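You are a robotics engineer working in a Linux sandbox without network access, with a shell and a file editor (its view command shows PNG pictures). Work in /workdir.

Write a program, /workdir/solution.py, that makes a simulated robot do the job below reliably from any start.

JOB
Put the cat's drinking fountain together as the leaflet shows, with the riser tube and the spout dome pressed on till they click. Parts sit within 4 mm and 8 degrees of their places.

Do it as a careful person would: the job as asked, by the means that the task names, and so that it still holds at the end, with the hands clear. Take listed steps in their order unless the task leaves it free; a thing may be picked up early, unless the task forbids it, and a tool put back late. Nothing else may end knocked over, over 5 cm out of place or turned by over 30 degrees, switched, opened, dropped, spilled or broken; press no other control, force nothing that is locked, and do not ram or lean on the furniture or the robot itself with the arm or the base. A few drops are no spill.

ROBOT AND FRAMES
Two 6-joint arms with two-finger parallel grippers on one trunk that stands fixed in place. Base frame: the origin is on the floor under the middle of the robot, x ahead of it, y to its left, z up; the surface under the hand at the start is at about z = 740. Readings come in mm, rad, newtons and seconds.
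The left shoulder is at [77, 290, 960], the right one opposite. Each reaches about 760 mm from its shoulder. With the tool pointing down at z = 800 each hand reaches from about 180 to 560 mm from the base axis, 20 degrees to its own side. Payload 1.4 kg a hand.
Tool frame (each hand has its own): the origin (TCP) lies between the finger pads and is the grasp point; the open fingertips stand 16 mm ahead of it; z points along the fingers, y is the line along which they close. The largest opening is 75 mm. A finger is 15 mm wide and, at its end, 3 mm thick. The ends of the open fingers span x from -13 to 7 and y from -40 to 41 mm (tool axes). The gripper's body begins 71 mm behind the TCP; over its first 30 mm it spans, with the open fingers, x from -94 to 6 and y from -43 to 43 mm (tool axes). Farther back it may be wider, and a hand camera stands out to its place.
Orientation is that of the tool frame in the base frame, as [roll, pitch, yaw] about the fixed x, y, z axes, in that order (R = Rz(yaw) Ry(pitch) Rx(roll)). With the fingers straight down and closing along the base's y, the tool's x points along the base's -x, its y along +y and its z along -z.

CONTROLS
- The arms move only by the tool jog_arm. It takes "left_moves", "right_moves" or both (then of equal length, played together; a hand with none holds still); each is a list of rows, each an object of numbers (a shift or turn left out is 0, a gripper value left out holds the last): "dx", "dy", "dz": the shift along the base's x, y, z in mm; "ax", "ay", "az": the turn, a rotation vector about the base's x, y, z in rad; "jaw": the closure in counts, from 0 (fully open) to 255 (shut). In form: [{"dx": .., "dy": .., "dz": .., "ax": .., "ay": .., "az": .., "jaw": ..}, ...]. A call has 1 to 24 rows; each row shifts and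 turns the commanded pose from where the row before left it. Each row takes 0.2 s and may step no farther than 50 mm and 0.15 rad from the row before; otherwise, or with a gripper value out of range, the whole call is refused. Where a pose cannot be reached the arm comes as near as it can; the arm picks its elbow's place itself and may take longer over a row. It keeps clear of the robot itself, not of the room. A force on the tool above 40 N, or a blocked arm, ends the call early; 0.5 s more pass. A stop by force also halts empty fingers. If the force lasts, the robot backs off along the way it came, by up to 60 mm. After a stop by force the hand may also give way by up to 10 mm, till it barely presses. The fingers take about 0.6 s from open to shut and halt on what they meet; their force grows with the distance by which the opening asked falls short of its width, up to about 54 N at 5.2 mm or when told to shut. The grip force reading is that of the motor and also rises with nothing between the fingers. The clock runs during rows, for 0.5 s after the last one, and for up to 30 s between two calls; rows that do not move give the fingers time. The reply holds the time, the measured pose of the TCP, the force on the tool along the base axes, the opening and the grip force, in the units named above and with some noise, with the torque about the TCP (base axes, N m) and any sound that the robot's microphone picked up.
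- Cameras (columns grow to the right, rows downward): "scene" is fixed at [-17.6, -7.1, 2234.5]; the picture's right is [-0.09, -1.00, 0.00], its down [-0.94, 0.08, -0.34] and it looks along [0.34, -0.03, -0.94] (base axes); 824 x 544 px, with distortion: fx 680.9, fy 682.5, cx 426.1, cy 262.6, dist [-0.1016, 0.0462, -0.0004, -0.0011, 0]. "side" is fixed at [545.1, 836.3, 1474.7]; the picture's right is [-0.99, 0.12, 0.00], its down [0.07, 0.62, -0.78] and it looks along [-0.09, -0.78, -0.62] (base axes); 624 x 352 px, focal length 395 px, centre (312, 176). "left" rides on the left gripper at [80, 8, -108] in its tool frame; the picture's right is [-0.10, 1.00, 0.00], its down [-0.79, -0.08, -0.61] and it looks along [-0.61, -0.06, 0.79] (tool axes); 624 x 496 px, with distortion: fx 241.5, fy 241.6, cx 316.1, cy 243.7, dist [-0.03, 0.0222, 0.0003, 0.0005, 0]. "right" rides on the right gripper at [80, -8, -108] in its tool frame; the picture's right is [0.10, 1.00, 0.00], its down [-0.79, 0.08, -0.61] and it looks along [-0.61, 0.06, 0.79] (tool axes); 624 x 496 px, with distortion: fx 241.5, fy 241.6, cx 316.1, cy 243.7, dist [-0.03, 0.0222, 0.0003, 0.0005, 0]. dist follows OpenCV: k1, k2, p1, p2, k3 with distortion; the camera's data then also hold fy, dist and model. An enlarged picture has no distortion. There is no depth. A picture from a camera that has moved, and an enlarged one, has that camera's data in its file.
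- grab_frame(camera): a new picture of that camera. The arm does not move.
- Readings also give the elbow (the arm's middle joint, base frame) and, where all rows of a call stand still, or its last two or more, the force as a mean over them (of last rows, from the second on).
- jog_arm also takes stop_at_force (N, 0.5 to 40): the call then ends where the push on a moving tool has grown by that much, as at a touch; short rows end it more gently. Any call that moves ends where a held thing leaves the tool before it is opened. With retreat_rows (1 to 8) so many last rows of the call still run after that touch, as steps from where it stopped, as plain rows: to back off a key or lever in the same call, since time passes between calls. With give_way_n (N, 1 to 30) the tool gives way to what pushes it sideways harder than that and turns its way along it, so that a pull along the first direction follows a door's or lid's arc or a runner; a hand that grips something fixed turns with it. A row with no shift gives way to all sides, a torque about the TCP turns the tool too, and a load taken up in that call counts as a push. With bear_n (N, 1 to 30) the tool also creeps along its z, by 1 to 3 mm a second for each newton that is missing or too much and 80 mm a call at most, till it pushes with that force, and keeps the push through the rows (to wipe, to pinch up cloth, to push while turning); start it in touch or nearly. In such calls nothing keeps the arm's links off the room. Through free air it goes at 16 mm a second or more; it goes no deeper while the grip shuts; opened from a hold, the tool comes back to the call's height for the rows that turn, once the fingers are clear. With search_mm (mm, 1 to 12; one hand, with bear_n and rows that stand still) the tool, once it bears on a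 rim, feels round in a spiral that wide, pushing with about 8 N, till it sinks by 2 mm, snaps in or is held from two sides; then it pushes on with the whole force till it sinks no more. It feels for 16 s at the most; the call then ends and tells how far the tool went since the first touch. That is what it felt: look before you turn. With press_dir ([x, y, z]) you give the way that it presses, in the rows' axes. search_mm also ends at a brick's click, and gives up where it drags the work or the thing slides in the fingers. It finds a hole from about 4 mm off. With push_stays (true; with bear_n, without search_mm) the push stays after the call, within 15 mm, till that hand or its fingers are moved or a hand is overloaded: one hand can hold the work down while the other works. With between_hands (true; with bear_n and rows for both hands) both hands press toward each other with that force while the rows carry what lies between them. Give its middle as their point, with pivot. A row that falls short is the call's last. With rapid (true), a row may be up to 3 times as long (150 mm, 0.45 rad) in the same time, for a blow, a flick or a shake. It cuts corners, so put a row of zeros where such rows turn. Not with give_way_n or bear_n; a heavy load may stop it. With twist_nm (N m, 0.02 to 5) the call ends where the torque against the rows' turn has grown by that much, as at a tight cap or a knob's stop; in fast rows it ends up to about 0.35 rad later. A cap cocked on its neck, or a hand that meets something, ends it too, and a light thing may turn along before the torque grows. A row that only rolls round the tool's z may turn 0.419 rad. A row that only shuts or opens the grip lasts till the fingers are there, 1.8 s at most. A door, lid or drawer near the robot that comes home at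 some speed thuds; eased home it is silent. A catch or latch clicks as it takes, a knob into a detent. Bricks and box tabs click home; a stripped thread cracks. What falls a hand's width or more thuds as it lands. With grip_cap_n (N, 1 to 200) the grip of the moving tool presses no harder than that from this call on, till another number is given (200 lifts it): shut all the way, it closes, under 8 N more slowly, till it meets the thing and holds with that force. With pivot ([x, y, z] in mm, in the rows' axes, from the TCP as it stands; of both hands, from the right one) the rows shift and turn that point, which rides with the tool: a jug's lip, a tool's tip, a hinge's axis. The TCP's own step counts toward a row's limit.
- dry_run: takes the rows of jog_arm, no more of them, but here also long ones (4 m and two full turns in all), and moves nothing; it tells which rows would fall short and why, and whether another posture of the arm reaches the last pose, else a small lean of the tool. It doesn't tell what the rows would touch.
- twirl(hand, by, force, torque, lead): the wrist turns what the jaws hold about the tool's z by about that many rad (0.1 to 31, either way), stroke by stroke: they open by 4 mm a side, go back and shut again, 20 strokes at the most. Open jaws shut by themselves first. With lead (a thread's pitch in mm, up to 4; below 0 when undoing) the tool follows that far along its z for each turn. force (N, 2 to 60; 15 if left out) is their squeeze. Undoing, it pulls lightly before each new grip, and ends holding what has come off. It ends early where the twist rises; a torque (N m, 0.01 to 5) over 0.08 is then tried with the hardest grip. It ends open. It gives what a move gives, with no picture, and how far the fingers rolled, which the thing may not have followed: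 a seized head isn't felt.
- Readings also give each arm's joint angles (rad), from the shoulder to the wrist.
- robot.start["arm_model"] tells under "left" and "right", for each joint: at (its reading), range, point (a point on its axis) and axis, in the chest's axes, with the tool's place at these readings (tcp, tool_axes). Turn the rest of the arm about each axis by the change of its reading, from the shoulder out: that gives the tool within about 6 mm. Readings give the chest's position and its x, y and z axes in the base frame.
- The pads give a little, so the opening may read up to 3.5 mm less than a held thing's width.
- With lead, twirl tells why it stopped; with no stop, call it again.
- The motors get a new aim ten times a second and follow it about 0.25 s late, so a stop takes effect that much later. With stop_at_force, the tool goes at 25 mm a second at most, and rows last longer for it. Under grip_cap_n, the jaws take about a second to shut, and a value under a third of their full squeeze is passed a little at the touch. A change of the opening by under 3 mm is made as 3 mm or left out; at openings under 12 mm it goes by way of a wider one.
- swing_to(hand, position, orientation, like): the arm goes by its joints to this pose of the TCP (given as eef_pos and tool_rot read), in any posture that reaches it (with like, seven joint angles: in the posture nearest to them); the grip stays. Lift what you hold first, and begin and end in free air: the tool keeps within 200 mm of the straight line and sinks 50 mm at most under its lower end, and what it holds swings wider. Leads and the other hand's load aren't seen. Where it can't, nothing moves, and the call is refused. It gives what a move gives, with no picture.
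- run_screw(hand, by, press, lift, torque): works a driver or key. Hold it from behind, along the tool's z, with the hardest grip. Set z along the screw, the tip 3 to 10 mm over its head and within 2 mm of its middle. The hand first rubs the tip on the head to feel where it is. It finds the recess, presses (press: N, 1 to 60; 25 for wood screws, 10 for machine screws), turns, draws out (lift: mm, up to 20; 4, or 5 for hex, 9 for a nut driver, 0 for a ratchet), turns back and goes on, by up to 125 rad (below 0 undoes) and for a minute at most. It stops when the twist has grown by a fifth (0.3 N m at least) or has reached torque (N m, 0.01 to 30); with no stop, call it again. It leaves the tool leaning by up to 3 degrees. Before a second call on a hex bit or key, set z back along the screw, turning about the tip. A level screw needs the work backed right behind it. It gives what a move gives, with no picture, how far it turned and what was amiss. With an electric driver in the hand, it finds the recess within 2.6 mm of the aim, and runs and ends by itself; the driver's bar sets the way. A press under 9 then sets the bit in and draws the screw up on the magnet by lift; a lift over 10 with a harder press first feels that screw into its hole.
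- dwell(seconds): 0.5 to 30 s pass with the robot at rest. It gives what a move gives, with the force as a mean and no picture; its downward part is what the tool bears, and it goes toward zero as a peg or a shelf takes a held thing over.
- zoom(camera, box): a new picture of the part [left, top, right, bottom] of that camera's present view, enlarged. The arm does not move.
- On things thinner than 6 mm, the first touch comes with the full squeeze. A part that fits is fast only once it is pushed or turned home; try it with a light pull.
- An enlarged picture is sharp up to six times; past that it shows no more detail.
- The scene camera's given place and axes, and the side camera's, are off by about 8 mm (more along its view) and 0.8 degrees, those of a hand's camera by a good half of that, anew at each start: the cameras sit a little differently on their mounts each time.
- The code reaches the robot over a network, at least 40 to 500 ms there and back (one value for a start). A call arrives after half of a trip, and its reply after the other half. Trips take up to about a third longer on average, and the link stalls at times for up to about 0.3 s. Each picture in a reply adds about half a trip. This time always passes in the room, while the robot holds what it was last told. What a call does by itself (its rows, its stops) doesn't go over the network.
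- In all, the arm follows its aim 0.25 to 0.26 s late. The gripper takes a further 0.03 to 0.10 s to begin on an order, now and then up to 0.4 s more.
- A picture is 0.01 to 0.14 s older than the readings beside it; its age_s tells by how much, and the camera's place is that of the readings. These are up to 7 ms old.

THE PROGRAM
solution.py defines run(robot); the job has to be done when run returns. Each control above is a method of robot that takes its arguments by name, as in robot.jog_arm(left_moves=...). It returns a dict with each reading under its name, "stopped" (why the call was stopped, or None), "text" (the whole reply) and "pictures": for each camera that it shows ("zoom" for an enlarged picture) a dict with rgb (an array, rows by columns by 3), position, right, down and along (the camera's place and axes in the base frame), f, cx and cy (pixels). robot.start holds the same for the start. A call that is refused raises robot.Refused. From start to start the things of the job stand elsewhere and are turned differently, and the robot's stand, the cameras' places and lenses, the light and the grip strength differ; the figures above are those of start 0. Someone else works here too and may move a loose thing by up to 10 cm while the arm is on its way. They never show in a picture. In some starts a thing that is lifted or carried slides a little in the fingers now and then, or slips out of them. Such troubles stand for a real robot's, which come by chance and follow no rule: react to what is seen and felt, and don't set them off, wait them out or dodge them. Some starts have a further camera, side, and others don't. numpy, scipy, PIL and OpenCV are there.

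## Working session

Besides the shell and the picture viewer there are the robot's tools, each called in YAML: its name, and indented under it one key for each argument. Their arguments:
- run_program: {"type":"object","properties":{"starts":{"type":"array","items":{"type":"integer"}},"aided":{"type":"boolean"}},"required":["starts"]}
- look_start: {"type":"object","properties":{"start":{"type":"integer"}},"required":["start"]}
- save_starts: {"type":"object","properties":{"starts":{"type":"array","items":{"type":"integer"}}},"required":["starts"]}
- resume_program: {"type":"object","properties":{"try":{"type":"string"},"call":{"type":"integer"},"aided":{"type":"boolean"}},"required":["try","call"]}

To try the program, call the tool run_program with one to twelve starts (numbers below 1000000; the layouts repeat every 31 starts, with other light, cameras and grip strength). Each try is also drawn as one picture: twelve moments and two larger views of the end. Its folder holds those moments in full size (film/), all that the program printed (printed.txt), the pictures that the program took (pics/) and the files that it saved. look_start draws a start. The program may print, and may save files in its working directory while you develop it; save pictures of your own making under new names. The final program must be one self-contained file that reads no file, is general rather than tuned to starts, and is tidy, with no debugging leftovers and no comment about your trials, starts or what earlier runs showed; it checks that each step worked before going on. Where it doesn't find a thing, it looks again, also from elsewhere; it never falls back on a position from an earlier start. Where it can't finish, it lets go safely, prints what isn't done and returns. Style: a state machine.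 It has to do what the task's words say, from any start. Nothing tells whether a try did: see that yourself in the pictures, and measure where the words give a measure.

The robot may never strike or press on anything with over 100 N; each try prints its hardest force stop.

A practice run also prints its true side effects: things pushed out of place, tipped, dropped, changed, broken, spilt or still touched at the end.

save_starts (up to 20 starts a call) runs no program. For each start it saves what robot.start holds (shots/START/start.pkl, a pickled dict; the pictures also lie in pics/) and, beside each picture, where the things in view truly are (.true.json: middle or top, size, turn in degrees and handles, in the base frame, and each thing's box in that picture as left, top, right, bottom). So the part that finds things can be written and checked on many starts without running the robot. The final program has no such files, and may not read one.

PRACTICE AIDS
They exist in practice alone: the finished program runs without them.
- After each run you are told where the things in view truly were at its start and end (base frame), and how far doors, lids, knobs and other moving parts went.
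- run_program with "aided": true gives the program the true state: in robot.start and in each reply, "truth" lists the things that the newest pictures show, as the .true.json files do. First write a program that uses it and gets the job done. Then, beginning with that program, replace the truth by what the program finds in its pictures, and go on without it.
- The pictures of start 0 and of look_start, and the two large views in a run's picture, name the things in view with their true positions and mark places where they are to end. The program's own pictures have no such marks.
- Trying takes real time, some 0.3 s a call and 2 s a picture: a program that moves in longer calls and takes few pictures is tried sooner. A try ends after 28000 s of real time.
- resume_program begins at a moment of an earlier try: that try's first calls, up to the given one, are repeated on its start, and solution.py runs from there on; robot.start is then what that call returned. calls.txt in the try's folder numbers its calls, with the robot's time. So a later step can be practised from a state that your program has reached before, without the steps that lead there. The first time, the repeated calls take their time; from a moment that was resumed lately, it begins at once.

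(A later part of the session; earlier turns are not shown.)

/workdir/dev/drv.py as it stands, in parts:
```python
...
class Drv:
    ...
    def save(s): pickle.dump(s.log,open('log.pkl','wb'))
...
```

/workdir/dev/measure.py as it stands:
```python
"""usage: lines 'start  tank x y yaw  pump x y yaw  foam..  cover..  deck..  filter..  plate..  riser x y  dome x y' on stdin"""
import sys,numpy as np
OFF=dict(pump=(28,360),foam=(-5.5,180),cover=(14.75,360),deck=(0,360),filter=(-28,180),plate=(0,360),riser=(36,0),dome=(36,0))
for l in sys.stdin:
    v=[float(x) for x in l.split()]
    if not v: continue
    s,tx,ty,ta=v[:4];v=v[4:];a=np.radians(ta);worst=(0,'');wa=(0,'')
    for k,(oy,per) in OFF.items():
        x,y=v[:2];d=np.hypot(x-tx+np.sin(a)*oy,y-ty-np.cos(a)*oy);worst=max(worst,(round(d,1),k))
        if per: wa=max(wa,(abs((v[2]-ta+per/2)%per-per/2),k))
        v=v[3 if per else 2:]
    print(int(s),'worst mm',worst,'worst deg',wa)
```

View /tmp/m.png

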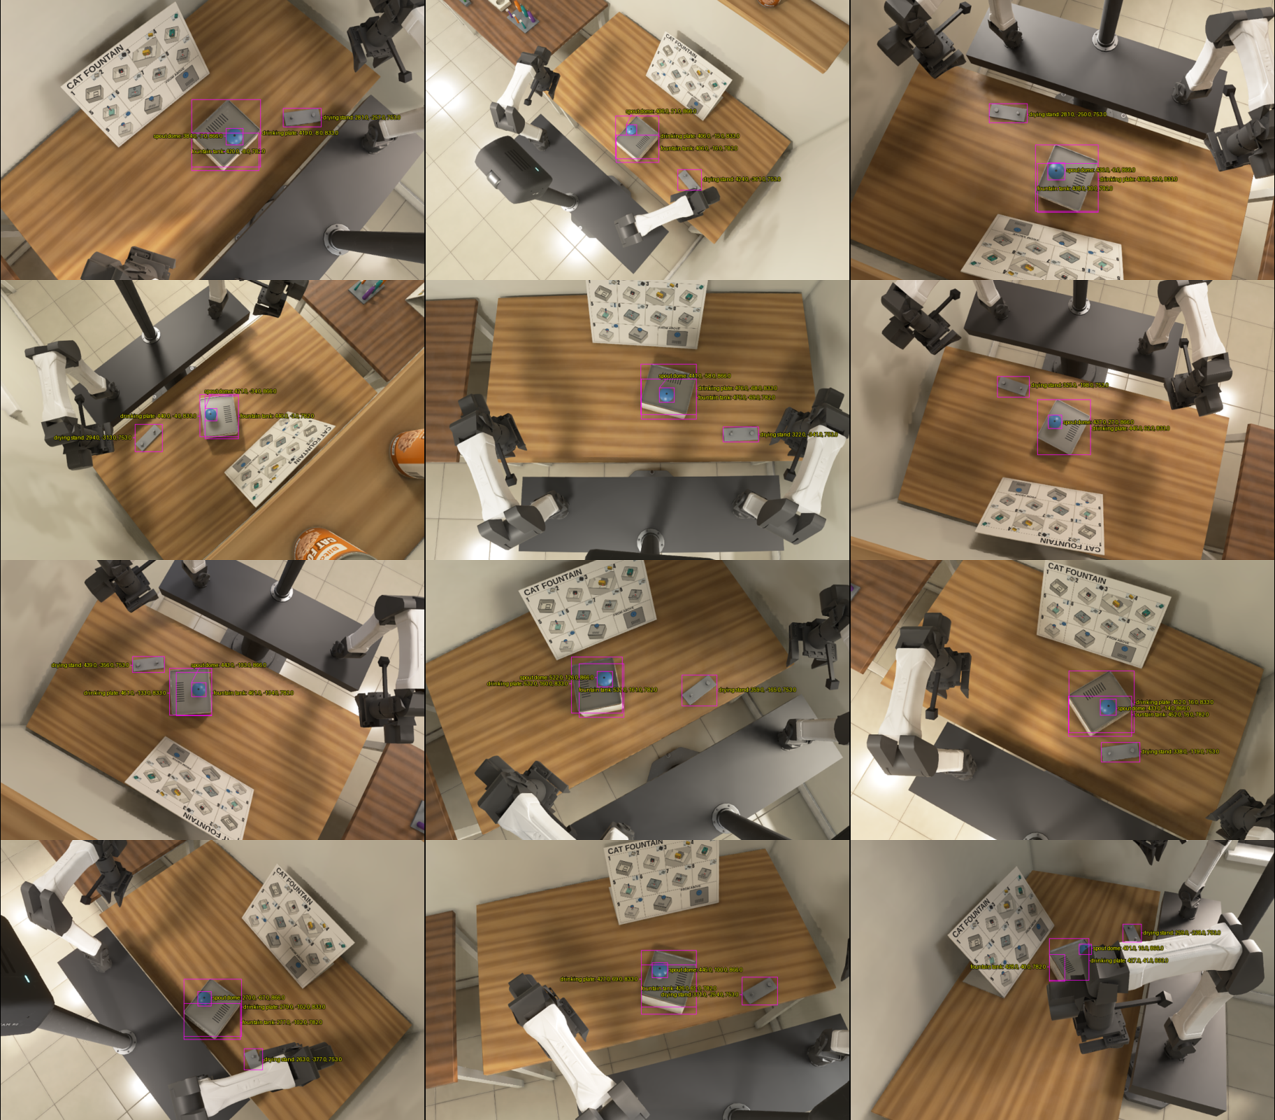

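run_program:
  starts: [93,94,95,96,97,98,99,100,101,102,103,104]

```text
start 93: the program ran to its end; ended at 615 s after 369 calls; force stops 1, the hardest at 40 N; side effects: none; picture: runs/046_start93/film.png
truly, at the start (base frame, mm): fountain tank middle [571.0, 75.0, 782.0], turned -133.0 degrees; fountain pump middle [385.0, 52.0, 763.0], turned 60.0 degrees; foam block middle [359.0, -130.0, 755.0], turned -108.0 degrees; pump cover middle [673.0, 316.0, 760.0], turned 105.0 degrees; filter deck middle [467.0, 330.0, 752.0], turned 12.0 degrees; carbon filter middle [382.0, 149.0, 749.0], turned -83.0 degrees; drinking plate middle [693.0, -399.0, 754.0], turned -159.0 degrees; riser tube middle [384.0, -246.0, 790.0], turned -86.0 degrees; spout dome middle [461.0, -131.0, 757.0], turned 174.0 degrees; drying stand middle [386.0, -286.0, 753.0], turned -86.0 degrees
truly, at the end (base frame, mm): fountain tank middle [533.0, 146.0, 782.0], turned 180.0 degrees; fountain pump middle [533.0, 117.0, 767.0], turned -180.0 degrees; foam block middle [532.0, 152.0, 759.0], turned 180.0 degrees; pump cover middle [533.0, 131.0, 764.0], turned 180.0 degrees; filter deck middle [533.0, 145.0, 806.0], turned 179.0 degrees; carbon filter middle [534.0, 174.0, 806.0], turned -1.0 degrees; drinking plate middle [533.0, 145.0, 833.0], turned 179.0 degrees; riser tube middle [533.0, 109.0, 821.0], turned -96.0 degrees; spout dome middle [533.0, 109.0, 866.0], turned 173.0 degrees; drying stand middle [385.0, -283.0, 753.0], turned -85.0 degrees
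pump: no room for the hand
foam: stopped in row 4 (left hand): the force on the tool passed its limit at 40 N (the readings are from after the stop); the commanded pose is now the measured one
The fountain is put together.

start 94: the program ran to its end; ended at 808 s after 425 calls; force stops 0; side effects: none; picture: runs/046_start94/film.png
truly, at the start (base frame, mm): fountain tank middle [556.0, 135.0, 782.0], turned -83.0 degrees; fountain pump middle [401.0, 134.0, 763.0], turned -84.0 degrees; foam block middle [485.0, -5.0, 755.0], turned -71.0 degrees; pump cover middle [578.0, -79.0, 760.0], turned -127.0 degrees; filter deck middle [492.0, 451.0, 752.0], turned 105.0 degrees; carbon filter middle [311.0, 465.0, 749.0], turned 156.0 degrees; drinking plate middle [578.0, -257.0, 754.0], turned -23.0 degrees; riser tube middle [389.0, -204.0, 790.0], turned -86.0 degrees; spout dome middle [350.0, -392.0, 757.0], turned 1.0 degrees; drying stand middle [392.0, -244.0, 753.0], turned -86.0 degrees
truly, at the end (base frame, mm): fountain tank middle [531.0, 177.0, 782.0], turned 180.0 degrees; fountain pump middle [531.0, 149.0, 767.0], turned -180.0 degrees; foam block middle [530.0, 182.0, 759.0], turned 180.0 degrees; pump cover middle [531.0, 161.0, 764.0], turned 180.0 degrees; filter deck middle [531.0, 177.0, 806.0], turned -180.0 degrees; carbon filter middle [531.0, 205.0, 806.0], turned -180.0 degrees; drinking plate middle [532.0, 177.0, 833.0], turned -180.0 degrees; riser tube middle [531.0, 141.0, 821.0], turned -100.0 degrees; spout dome middle [531.0, 141.0, 866.0], turned 90.0 degrees; drying stand middle [391.0, -240.0, 753.0], turned -85.0 degrees
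dome: not where expected: dome
The fountain is put together.

start 95: the program ran to its end; ended at 755 s after 400 calls; force stops 0; side effects: none; picture: runs/046_start95/film.png
truly, at the start (base frame, mm): fountain tank middle [476.0, 165.0, 782.0], turned 134.0 degrees; fountain pump middle [539.0, 318.0, 763.0], turned -91.0 degrees; foam block middle [448.0, -57.0, 755.0], turned 128.0 degrees; pump cover middle [666.0, 325.0, 760.0], turned 35.0 degrees; filter deck middle [564.0, 537.0, 752.0], turned -21.0 degrees; carbon filter middle [440.0, 381.0, 749.0], turned -33.0 degrees; drinking plate middle [606.0, -109.0, 754.0], turned 47.0 degrees; riser tube middle [377.0, -45.0, 790.0], turned -90.0 degrees; spout dome middle [559.0, -284.0, 757.0], turned -97.0 degrees; drying stand middle [377.0, -85.0, 753.0], turned -90.0 degrees
truly, at the end (base frame, mm): fountain tank middle [471.0, 129.0, 782.0], turned 163.0 degrees; fountain pump middle [463.0, 103.0, 767.0], turned 163.0 degrees; foam block middle [472.0, 135.0, 759.0], turned 163.0 degrees; pump cover middle [466.0, 115.0, 764.0], turned 163.0 degrees; filter deck middle [471.0, 129.0, 806.0], turned 163.0 degrees; carbon filter middle [480.0, 156.0, 806.0], turned -17.0 degrees; drinking plate middle [471.0, 130.0, 833.0], turned 163.0 degrees; riser tube middle [461.0, 95.0, 821.0], turned -77.0 degrees; spout dome middle [461.0, 95.0, 866.0], turned -55.0 degrees; drying stand middle [375.0, -84.0, 753.0], turned -89.0 degrees
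foam: not where expected: tank
The fountain is put together.

start 96: the program ran to its end; ended at 664 s after 376 calls; force stops 0; side effects: none; picture: runs/046_start96/film.png
truly, at the start (base frame, mm): fountain tank middle [473.0, 61.0, 782.0], turned 55.0 degrees; fountain pump middle [257.0, 218.0, 763.0], turned 101.0 degrees; foam block middle [239.0, 74.0, 755.0], turned -39.0 degrees; pump cover middle [390.0, 252.0, 760.0], turned 160.0 degrees; filter deck middle [463.0, 494.0, 752.0], turned -143.0 degrees; carbon filter middle [282.0, 459.0, 749.0], turned 44.0 degrees; drinking plate middle [479.0, -203.0, 754.0], turned -122.0 degrees; riser tube middle [310.0, -233.0, 790.0], turned -117.0 degrees; spout dome middle [267.0, -147.0, 757.0], turned 162.0 degrees; drying stand middle [292.0, -269.0, 753.0], turned -117.0 degrees
truly, at the end (base frame, mm): fountain tank middle [373.0, -27.0, 782.0], turned 135.0 degrees; fountain pump middle [353.0, -47.0, 767.0], turned 135.0 degrees; foam block middle [376.0, -22.0, 759.0], turned -45.0 degrees; pump cover middle [362.0, -38.0, 764.0], turned 135.0 degrees; filter deck middle [372.0, -27.0, 806.0], turned 135.0 degrees; carbon filter middle [392.0, -7.0, 806.0], turned -45.0 degrees; drinking plate middle [372.0, -28.0, 833.0], turned 135.0 degrees; riser tube middle [347.0, -53.0, 821.0], turned 9.0 degrees; spout dome middle [347.0, -53.0, 866.0], turned -177.0 degrees; drying stand middle [292.0, -269.0, 753.0], turned -117.0 degrees
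tank: not where expected: tank
filter: stopped in row 15 (left hand): the held thing left the tool; the commanded pose is now the measured one
The fountain is put together.

start 97: the program ran to its end; ended at 601 s after 369 calls; force stops 0; side effects: none; picture: runs/046_start97/film.png
truly, at the start (base frame, mm): fountain tank middle [469.0, 126.0, 782.0], turned -179.0 degrees; fountain pump middle [658.0, 232.0, 763.0], turned -137.0 degrees; foam block middle [614.0, 52.0, 755.0], turned 125.0 degrees; pump cover middle [541.0, 271.0, 760.0], turned -112.0 degrees; filter deck middle [472.0, 518.0, 752.0], turned 18.0 degrees; carbon filter middle [417.0, 277.0, 749.0], turned 65.0 degrees; drinking plate middle [671.0, -119.0, 754.0], turned 23.0 degrees; riser tube middle [431.0, -96.0, 790.0], turned -78.0 degrees; spout dome middle [499.0, -190.0, 760.0], turned -162.0 degrees; drying stand middle [440.0, -135.0, 753.0], turned -78.0 degrees
truly, at the end (base frame, mm): fountain tank middle [453.0, 54.0, 782.0], turned 180.0 degrees; fountain pump middle [453.0, 26.0, 767.0], turned -180.0 degrees; foam block middle [453.0, 60.0, 759.0], turned 0.0 degrees; pump cover middle [453.0, 39.0, 764.0], turned 180.0 degrees; filter deck middle [453.0, 53.0, 806.0], turned 180.0 degrees; carbon filter middle [454.0, 81.0, 806.0], turned 0.0 degrees; drinking plate middle [453.0, 53.0, 833.0], turned 180.0 degrees; riser tube middle [453.0, 18.0, 821.0], turned -46.0 degrees; spout dome middle [453.0, 18.0, 866.0], turned 167.0 degrees; drying stand middle [438.0, -136.0, 753.0], turned -76.0 degrees
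The fountain is put together.

start 98: the program ran to its end; ended at 713 s after 413 calls; force stops 0; side effects: none; picture: runs/046_start98/film.png
truly, at the start (base frame, mm): fountain tank middle [592.0, 33.0, 782.0], turned 85.0 degrees; fountain pump middle [417.0, 499.0, 763.0], turned -24.0 degrees; foam block middle [580.0, 183.0, 755.0], turned -119.0 degrees; pump cover middle [420.0, 88.0, 760.0], turned -9.0 degrees; filter deck middle [520.0, 329.0, 752.0], turned -172.0 degrees; carbon filter middle [378.0, 393.0, 749.0], turned -73.0 degrees; drinking plate middle [722.0, -290.0, 754.0], turned -33.0 degrees; riser tube middle [456.0, -229.0, 790.0], turned -97.0 degrees; spout dome middle [425.0, -127.0, 757.0], turned 71.0 degrees; drying stand middle [451.0, -268.0, 753.0], turned -97.0 degrees
truly, at the end (base frame, mm): fountain tank middle [533.0, -40.0, 782.0], turned -29.0 degrees; fountain pump middle [548.0, -15.0, 767.0], turned -29.0 degrees; foam block middle [530.0, -45.0, 759.0], turned -30.0 degrees; pump cover middle [541.0, -27.0, 764.0], turned -29.0 degrees; filter deck middle [535.0, -39.0, 806.0], turned -29.0 degrees; carbon filter middle [520.0, -64.0, 806.0], turned -29.0 degrees; drinking plate middle [535.0, -39.0, 833.0], turned -29.0 degrees; riser tube middle [552.0, -8.0, 821.0], turned -68.0 degrees; spout dome middle [552.0, -8.0, 866.0], turned 41.0 degrees; drying stand middle [450.0, -268.0, 753.0], turned -96.0 degrees
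foam: not where expected: foam
The fountain is put together.

start 99: the program ran to its end; ended at 527 s after 293 calls; force stops 0; side effects: none; picture: runs/046_start99/film.png
truly, at the start (base frame, mm): fountain tank middle [408.0, 69.0, 782.0], turned 176.0 degrees; fountain pump middle [282.0, 197.0, 763.0], turned -6.0 degrees; foam block middle [416.0, 215.0, 755.0], turned -98.0 degrees; pump cover middle [337.0, 427.0, 760.0], turned 165.0 degrees; filter deck middle [531.0, 376.0, 752.0], turned 155.0 degrees; carbon filter middle [378.0, 571.0, 749.0], turned -174.0 degrees; drinking plate middle [619.0, -219.0, 754.0], turned 106.0 degrees; riser tube middle [412.0, -215.0, 790.0], turned -111.0 degrees; spout dome middle [309.0, -207.0, 757.0], turned 87.0 degrees; drying stand middle [398.0, -252.0, 753.0], turned -111.0 degrees
truly, at the end (base frame, mm): fountain tank middle [407.0, 52.0, 782.0], turned 150.0 degrees; fountain pump middle [393.0, 27.0, 767.0], turned 150.0 degrees; foam block middle [410.0, 56.0, 759.0], turned 150.0 degrees; pump cover middle [399.0, 39.0, 764.0], turned 150.0 degrees; filter deck middle [407.0, 51.0, 806.0], turned 150.0 degrees; carbon filter middle [422.0, 75.0, 806.0], turned 150.0 degrees; drinking plate middle [407.0, 51.0, 833.0], turned 150.0 degrees; riser tube middle [389.0, 20.0, 821.0], turned -66.0 degrees; spout dome middle [389.0, 20.0, 866.0], turned 86.0 degrees; drying stand middle [396.0, -253.0, 753.0], turned -110.0 degrees
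The fountain is put together.

start 100: the program ran to its end; ended at 957 s after 409 calls; force stops 0; side effects: none; picture: runs/046_start100/film.png
truly, at the start (base frame, mm): fountain tank middle [516.0, 81.0, 782.0], turned -107.0 degrees; fountain pump middle [369.0, 82.0, 763.0], turned 84.0 degrees; foam block middle [517.0, -128.0, 755.0], turned 129.0 degrees; pump cover middle [336.0, 358.0, 760.0], turned -111.0 degrees; filter deck middle [501.0, 308.0, 752.0], turned 109.0 degrees; carbon filter middle [419.0, 467.0, 749.0], turned 19.0 degrees; drinking plate middle [681.0, -278.0, 754.0], turned 168.0 degrees; riser tube middle [375.0, -264.0, 790.0], turned -92.0 degrees; spout dome middle [415.0, -78.0, 757.0], turned -74.0 degrees; drying stand middle [373.0, -304.0, 753.0], turned -92.0 degrees
truly, at the end (base frame, mm): fountain tank middle [432.0, 53.0, 782.0], turned 150.0 degrees; fountain pump middle [418.0, 29.0, 767.0], turned 151.0 degrees; foam block middle [434.0, 59.0, 759.0], turned 150.0 degrees; pump cover middle [425.0, 40.0, 764.0], turned 150.0 degrees; filter deck middle [433.0, 53.0, 806.0], turned 150.0 degrees; carbon filter middle [448.0, 77.0, 806.0], turned -30.0 degrees; drinking plate middle [432.0, 52.0, 833.0], turned 150.0 degrees; riser tube middle [414.0, 22.0, 821.0], turned -92.0 degrees; spout dome middle [414.0, 22.0, 866.0], turned -68.0 degrees; drying stand middle [373.0, -304.0, 753.0], turned -92.0 degrees
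pump: not where expected: tank
pump: no route
cover: no room for the hand
The fountain is put together.

start 101: the program ran to its end; ended at 741 s after 372 calls; force stops 0; side effects: none; picture: runs/046_start101/film.png
truly, at the start (base frame, mm): fountain tank middle [424.0, -28.0, 782.0], turned -100.0 degrees; fountain pump middle [263.0, 392.0, 763.0], turned 23.0 degrees; foam block middle [417.0, -212.0, 755.0], turned -41.0 degrees; pump cover middle [466.0, 135.0, 760.0], turned 74.0 degrees; filter deck middle [439.0, 379.0, 752.0], turned 156.0 degrees; carbon filter middle [303.0, 206.0, 749.0], turned -129.0 degrees; drinking plate middle [500.0, -366.0, 754.0], turned 80.0 degrees; riser tube middle [305.0, -340.0, 790.0], turned -74.0 degrees; spout dome middle [285.0, -54.0, 757.0], turned 128.0 degrees; drying stand middle [316.0, -378.0, 753.0], turned -74.0 degrees
truly, at the end (base frame, mm): fountain tank middle [403.0, -20.0, 782.0], turned 106.0 degrees; fountain pump middle [375.0, -27.0, 767.0], turned 106.0 degrees; pump cover middle [388.0, -24.0, 764.0], turned 106.0 degrees; filter deck middle [402.0, -19.0, 806.0], turned 106.0 degrees; carbon filter middle [429.0, -12.0, 806.0], turned 106.0 degrees; drinking plate middle [401.0, -20.0, 833.0], turned 106.0 degrees; riser tube middle [368.0, -29.0, 821.0], turned 22.0 degrees; spout dome middle [368.0, -29.0, 866.0], turned -127.0 degrees; drying stand middle [316.0, -378.0, 753.0], turned -74.0 degrees
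tank: not where expected: tank
The fountain is put together.

start 102: the program ran to its end; ended at 822 s after 378 calls; force stops 0; side effects: none; picture: runs/046_start102/film.png
truly, at the start (base frame, mm): fountain tank middle [465.0, 95.0, 782.0], turned -31.0 degrees; fountain pump middle [308.0, 273.0, 763.0], turned 126.0 degrees; foam block middle [232.0, -76.0, 755.0], turned 75.0 degrees; pump cover middle [442.0, 263.0, 760.0], turned 5.0 degrees; filter deck middle [354.0, 409.0, 752.0], turned -96.0 degrees; carbon filter middle [247.0, 141.0, 749.0], turned -148.0 degrees; drinking plate middle [496.0, -133.0, 754.0], turned -176.0 degrees; riser tube middle [234.0, -205.0, 790.0], turned -70.0 degrees; spout dome middle [342.0, -237.0, 757.0], turned -159.0 degrees; drying stand middle [247.0, -242.0, 753.0], turned -70.0 degrees; leaflet middle [705.0, 126.0, 873.0], turned -90.0 degrees
truly, at the end (base frame, mm): fountain tank middle [354.0, 25.0, 782.0], turned 121.0 degrees; fountain pump middle [330.0, 10.0, 767.0], turned 121.0 degrees; foam block middle [359.0, 29.0, 759.0], turned -59.0 degrees; pump cover middle [342.0, 17.0, 764.0], turned 121.0 degrees; filter deck middle [353.0, 25.0, 806.0], turned 121.0 degrees; carbon filter middle [378.0, 39.0, 806.0], turned 122.0 degrees; drinking plate middle [353.0, 24.0, 833.0], turned 121.0 degrees; riser tube middle [323.0, 6.0, 821.0], turned 73.0 degrees; spout dome middle [323.0, 6.0, 866.0], turned 169.0 degrees; drying stand middle [247.0, -243.0, 753.0], turned -70.0 degrees
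foam: no room for the hand
riser: stopped in row 13 (right hand): the held thing left the tool; the commanded pose is now the measured one
The fountain is put together.

start 103: the program ran to its end; ended at 497 s after 310 calls; force stops 0; side effects: none; picture: runs/046_start103/film.png
truly, at the start (base frame, mm): fountain tank middle [485.0, 60.0, 782.0], turned 171.0 degrees; fountain pump middle [263.0, 177.0, 763.0], turned 112.0 degrees; foam block middle [353.0, 102.0, 755.0], turned 74.0 degrees; pump cover middle [526.0, 205.0, 760.0], turned -63.0 degrees; filter deck middle [345.0, 473.0, 752.0], turned 2.0 degrees; carbon filter middle [544.0, 409.0, 749.0], turned 75.0 degrees; drinking plate middle [578.0, -227.0, 754.0], turned 173.0 degrees; riser tube middle [347.0, -121.0, 790.0], turned -122.0 degrees; spout dome middle [374.0, -330.0, 757.0], turned -150.0 degrees; drying stand middle [326.0, -155.0, 753.0], turned -122.0 degrees
truly, at the end (base frame, mm): fountain tank middle [468.0, 12.0, 782.0], turned 148.0 degrees; fountain pump middle [454.0, -12.0, 767.0], turned 148.0 degrees; foam block middle [471.0, 17.0, 759.0], turned -32.0 degrees; pump cover middle [460.0, 0.0, 764.0], turned 148.0 degrees; filter deck middle [468.0, 11.0, 806.0], turned 148.0 degrees; carbon filter middle [483.0, 35.0, 806.0], turned -32.0 degrees; drinking plate middle [468.0, 11.0, 833.0], turned 148.0 degrees; riser tube middle [449.0, -19.0, 821.0], turned -116.0 degrees; spout dome middle [449.0, -19.0, 866.0], turned -143.0 degrees; drying stand middle [325.0, -153.0, 753.0], turned -120.0 degrees
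The fountain is put together.

start 104: the program ran to its end; ended at 619 s after 307 calls; force stops 0; side effects: none; picture: runs/046_start104/film.png
truly, at the start (base frame, mm): fountain tank middle [480.0, -133.0, 782.0], turned 9.0 degrees; fountain pump middle [468.0, 0.0, 763.0], turned -155.0 degrees; foam block middle [335.0, 5.0, 755.0], turned 31.0 degrees; pump cover middle [466.0, 175.0, 760.0], turned 1.0 degrees; filter deck middle [511.0, 372.0, 752.0], turned -55.0 degrees; carbon filter middle [298.0, 254.0, 749.0], turned 131.0 degrees; drinking plate middle [530.0, -381.0, 754.0], turned 135.0 degrees; riser tube middle [288.0, -348.0, 790.0], turned -60.0 degrees; spout dome middle [315.0, -253.0, 757.0], turned -172.0 degrees; drying stand middle [308.0, -383.0, 753.0], turned -60.0 degrees
truly, at the end (base frame, mm): fountain tank middle [345.0, -133.0, 782.0], turned -1.0 degrees; fountain pump middle [346.0, -105.0, 767.0], turned 0.0 degrees; foam block middle [344.0, -139.0, 759.0], turned -1.0 degrees; pump cover middle [346.0, -118.0, 764.0], turned 0.0 degrees; filter deck middle [346.0, -132.0, 806.0], turned 0.0 degrees; carbon filter middle [346.0, -161.0, 806.0], turned 180.0 degrees; drinking plate middle [345.0, -132.0, 833.0], turned -1.0 degrees; riser tube middle [346.0, -97.0, 821.0], turned -70.0 degrees; spout dome middle [346.0, -97.0, 866.0], turned -81.0 degrees; drying stand middle [308.0, -383.0, 753.0], turned -60.0 degrees
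The fountain is put together.
```

```bash
cd /workdir; python dev/measure.py <<'E' | sed 's/np.float64//'
93 533 146 180 533 117 -180 532 152 180 533 131 180 533 145 179 534 174 -1 533 145 179 533 109 533 109
94 531 177 180 531 149 -180 530 182 180 531 161 180 531 177 -180 531 205 -180 532 177 -180 531 141 531 141
95 471 129 163 463 103 163 472 135 163 466 115 163 471 129 163 480 156 -17 471 130 163 461 95 461 95
96 373 -27 135 353 -47 135 376 -22 -45 362 -38 135 372 -27 135 392 -7 -45 372 -28 135 347 -53 347 -53
97 453 54 180 453 26 -180 453 60 0 453 39 180 453 53 180 454 81 0 453 53 180 453 18 453 18
98 533 -40 -29 548 -15 -29 530 -45 -30 541 -27 -29 535 -39 -29 520 -64 -29 535 -39 -29 552 -8 552 -8
99 407 52 150 393 27 150 410 56 150 399 39 150 407 51 150 422 75 150 407 51 150 389 20 389 20
100 432 53 150 418 29 151 434 59 150 425 40 150 433 53 150 448 77 -30 432 52 150 414 22 414 22
101 403 -20 106 375 -27 106 408.3 -18.5 106 388 -24 106 402 -19 106 429 -12 106 401 -20 106 368 -29 368 -29
102 354 25 121 330 10 121 359 29 -59 342 17 121 353 25 121 378 39 122 353 24 121 323 6 323 6
103 468 12 148 454 -12 148 471 17 -32 460 0 148 468 11 148 483 35 -32 468 11 148 449 -19 449 -19
104 345 -133 -1 346 -105 0 344 -139 -1 346 -118 0 346 -132 0 346 -161 180 345 -132 -1 346 -97 346 -97
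E
python - <<'E'
from PIL import Image
import glob,numpy as np,cv2
# start 101: pictures in which the yellow foam shows, the last ones
fs=sorted(glob.glob('/workdir/runs/046_start101/pics/*.png')+glob.glob('/workdir/runs/046_start101/pics/*.jpg'))
print(len(fs),fs[:2])
keep=[]
for f in fs:
    h=cv2.cvtColor(np.array(Image.open(f).convert('RGB')),cv2.COLOR_RGB2HSV)
    n=((h[...,0]>19)&(h[...,0]<32)&(h[...,1]>170)&(h[...,2]>90)).sum()
    keep.append((f.split('/')[-1],int(n)))
print([k for k in keep if k[1]>300])
E
```

```text
93 worst mm ((1.1), 'foam') worst deg (1.0, 'plate')
94 worst mm ((1.2), 'cover') worst deg (0.0, 'pump')
95 worst mm ((1.0), 'plate') worst deg (0.0, 'pump')
96 worst mm ((1.4), 'plate') worst deg (0.0, 'pump')
97 worst mm ((1.4), 'filter') worst deg (0.0, 'pump')
98 worst mm ((2.2), 'plate') worst deg (1.0, 'foam')
99 worst mm ((1.6), 'filter') worst deg (0.0, 'pump')
100 worst mm ((2.0), 'filter') worst deg (1.0, 'pump')
101 worst mm ((2.0), 'plate') worst deg (0.0, 'pump')
102 worst mm ((1.4), 'plate') worst deg (1.0, 'filter')
103 worst mm ((1.0), 'plate') worst deg (0.0, 'pump')
104 worst mm ((1.5), 'filter') worst deg (1.0, 'pump')
169 ['/workdir/runs/046_start101/pics/000_left.png', '/workdir/runs/046_start101/pics/000_right.png']
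[('000_right.png', 386), ('007_zoom.png', 1501), ('009_zoom.png', 2666), ('016_zoom.png', 5054), ('028_zoom.png', 1682), ('029_zoom.png', 854), ('086_zoom.png', 925), ('094_zoom.png', 366), ('097_zoom.png', 6149), ('108_zoom.png', 59971), ('146_zoom.png', 8201), ('149_zoom.png', 2541), ('151_zoom.png', 2304), ('153_zoom.png', 4062), ('156_zoom.png', 2278), ('166_zoom.png', 438), ('181_zoom.png', 454), ('195_zoom.png', 5807), ('197_zoom.png', 106672), ('200_zoom.png', 107745), ('204_zoom.png', 17646), ('206_zoom.png', 3044), ('208_zoom.png', 2297), ('210_zoom.png', 2416), ('212_zoom.png', 1522), ('215_zoom.png', 1775), ('224_zoom.png', 2488), ('228_zoom.png', 1428)]
```

```bash
cd /workdir; python - <<'E'
from PIL import Image
ims=[Image.open(f'/workdir/runs/046_start101/pics/{n}_zoom.png').convert('RGB').resize((520,413)) for n in (212,215,228,231) if __import__('os').path.exists(f'/workdir/runs/046_start101/pics/{n}_zoom.png')]
M=Image.new('RGB',(1040,826))
for k,i in enumerate(ims): M.paste(i,(520*(k%2),413*(k//2)))
M.save('/tmp/m.png');print(len(ims))
ims=[Image.open(f'/workdir/runs/046_start{s}/film.png').crop((16,600,624,1000)).resize((425,280)) for s in range(93,105)]
M=Image.new('RGB',(425*3,280*4))
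for k,i in enumerate(ims): M.paste(i,(425*(k%3),280*(k//3)))
M.save('/tmp/m2.png')
E
ls runs/046_start101/pics | grep png | sed -n 95,115p | tr '\n' ' '
```

```text
3
172_zoom.png 174_zoom.png 177_zoom.png 181_zoom.png 183_zoom.png 186_zoom.png 192_zoom.png 195_zoom.png 197_zoom.png 200_zoom.png 204_zoom.png 206_zoom.png 208_zoom.png 210_zoom.png 212_zoom.png 215_zoom.png 219_zoom.png 224_zoom.png 228_zoom.png 230_zoom.png 234_zoom.png 
```

View /tmp/m.png

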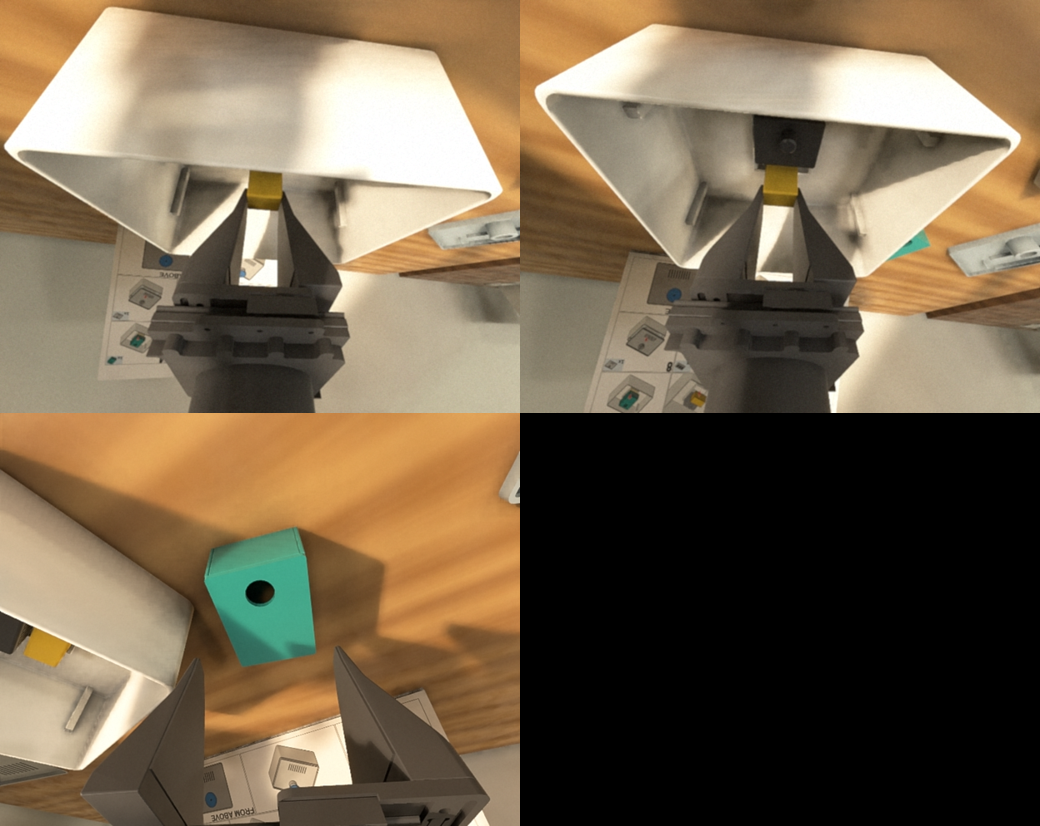

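View /tmp/m2.png

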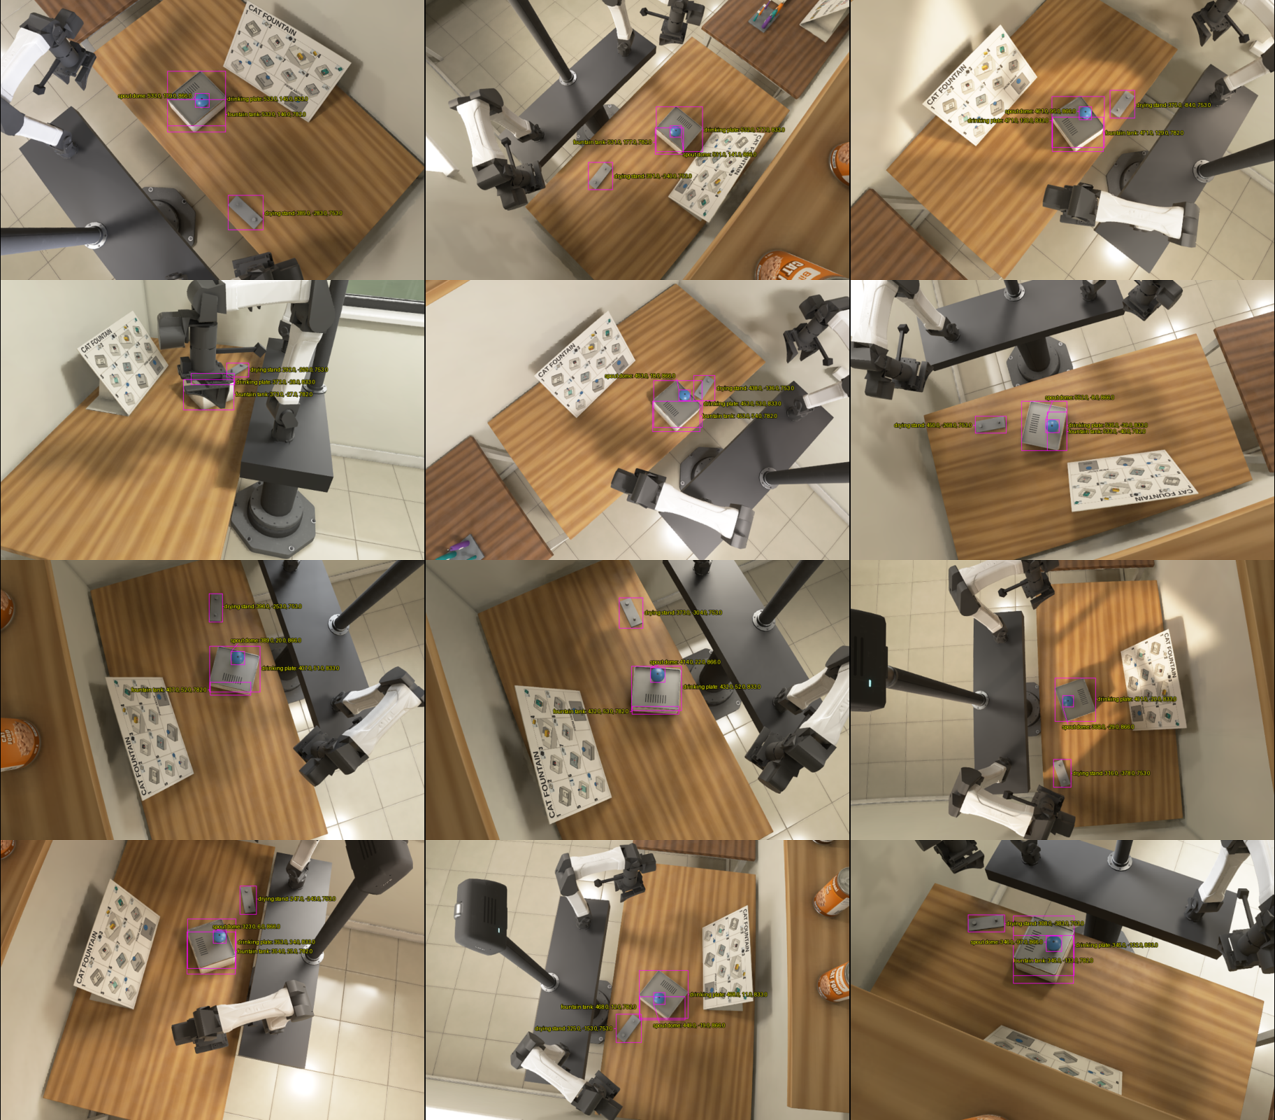

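```bash
cd /workdir; cmp solution.py bak/h/solution_built.py && echo same; head -20 solution.py; grep -n -i 'open(\|pickle\|truth\|imwrite\|\.save(\|debug\|trial\|start [0-9]\|TODO\|print(' solution.py; python - <<'E'
import ast,re
src=open('/workdir/solution.py').read();t=ast.parse(src)
names=set()
for n in ast.walk(t):
    if isinstance(n,(ast.FunctionDef,ast.ClassDef)): names.add(n.name)
    if isinstance(n,ast.Name) and isinstance(n.ctx,ast.Store) and n.id.isupper(): names.add(n.id)
    if isinstance(n,ast.Attribute) and isinstance(n.ctx,ast.Store): names.add(n.attr)
names|={'deg','rad'}
print('used once:',[n for n in names if len(re.findall(r'\b'+n+r'\b',src))<2])
for m in('collections','contextlib','copy','itertools','cv2','ConvexHull','Rotation'): print(m,len(re.findall(r'\b'+m+r'\b',src)),end='; ')
E
```

```text
same
"""Puts the cat's drinking fountain together: pump, foam, cover, riser, deck, filter, plate, dome.

The parts are found by colour and outline, and followed with the hands' cameras in a Kalman filter
that also learns the arms' errors. A planner picks hands, grips and stops on the table, and the
state machine Job carries each part to the tank, fits it, checks it, and recovers from setbacks.
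"""
import collections
import contextlib
import copy
import itertools

import cv2
import numpy as np
from scipy.spatial import ConvexHull
from scipy.spatial.transform import Rotation

# ---------------------------------------------------------------- poses (4 x 4 matrices, mm)


def turn(axis, angle):
1728:    def trials(self, name, shape, view, spot, screen, rests):
1748:        for rest, level, pose in self.trials(name, shape, view, spot, screen, rests):
1865:                print(f'{self.name}: {setback}')
2116:            print(f'{name}: no route')
2296:        print(f'{self.name}: not seen in its place')
2355:        print('Not fitted: ' + ', '.join(left) if left else 'The fountain is put together.')
used once: ['deg']
collections 6; contextlib 4; copy 11; itertools 9; cv2 30; ConvexHull 2; Rotation 5; 
```

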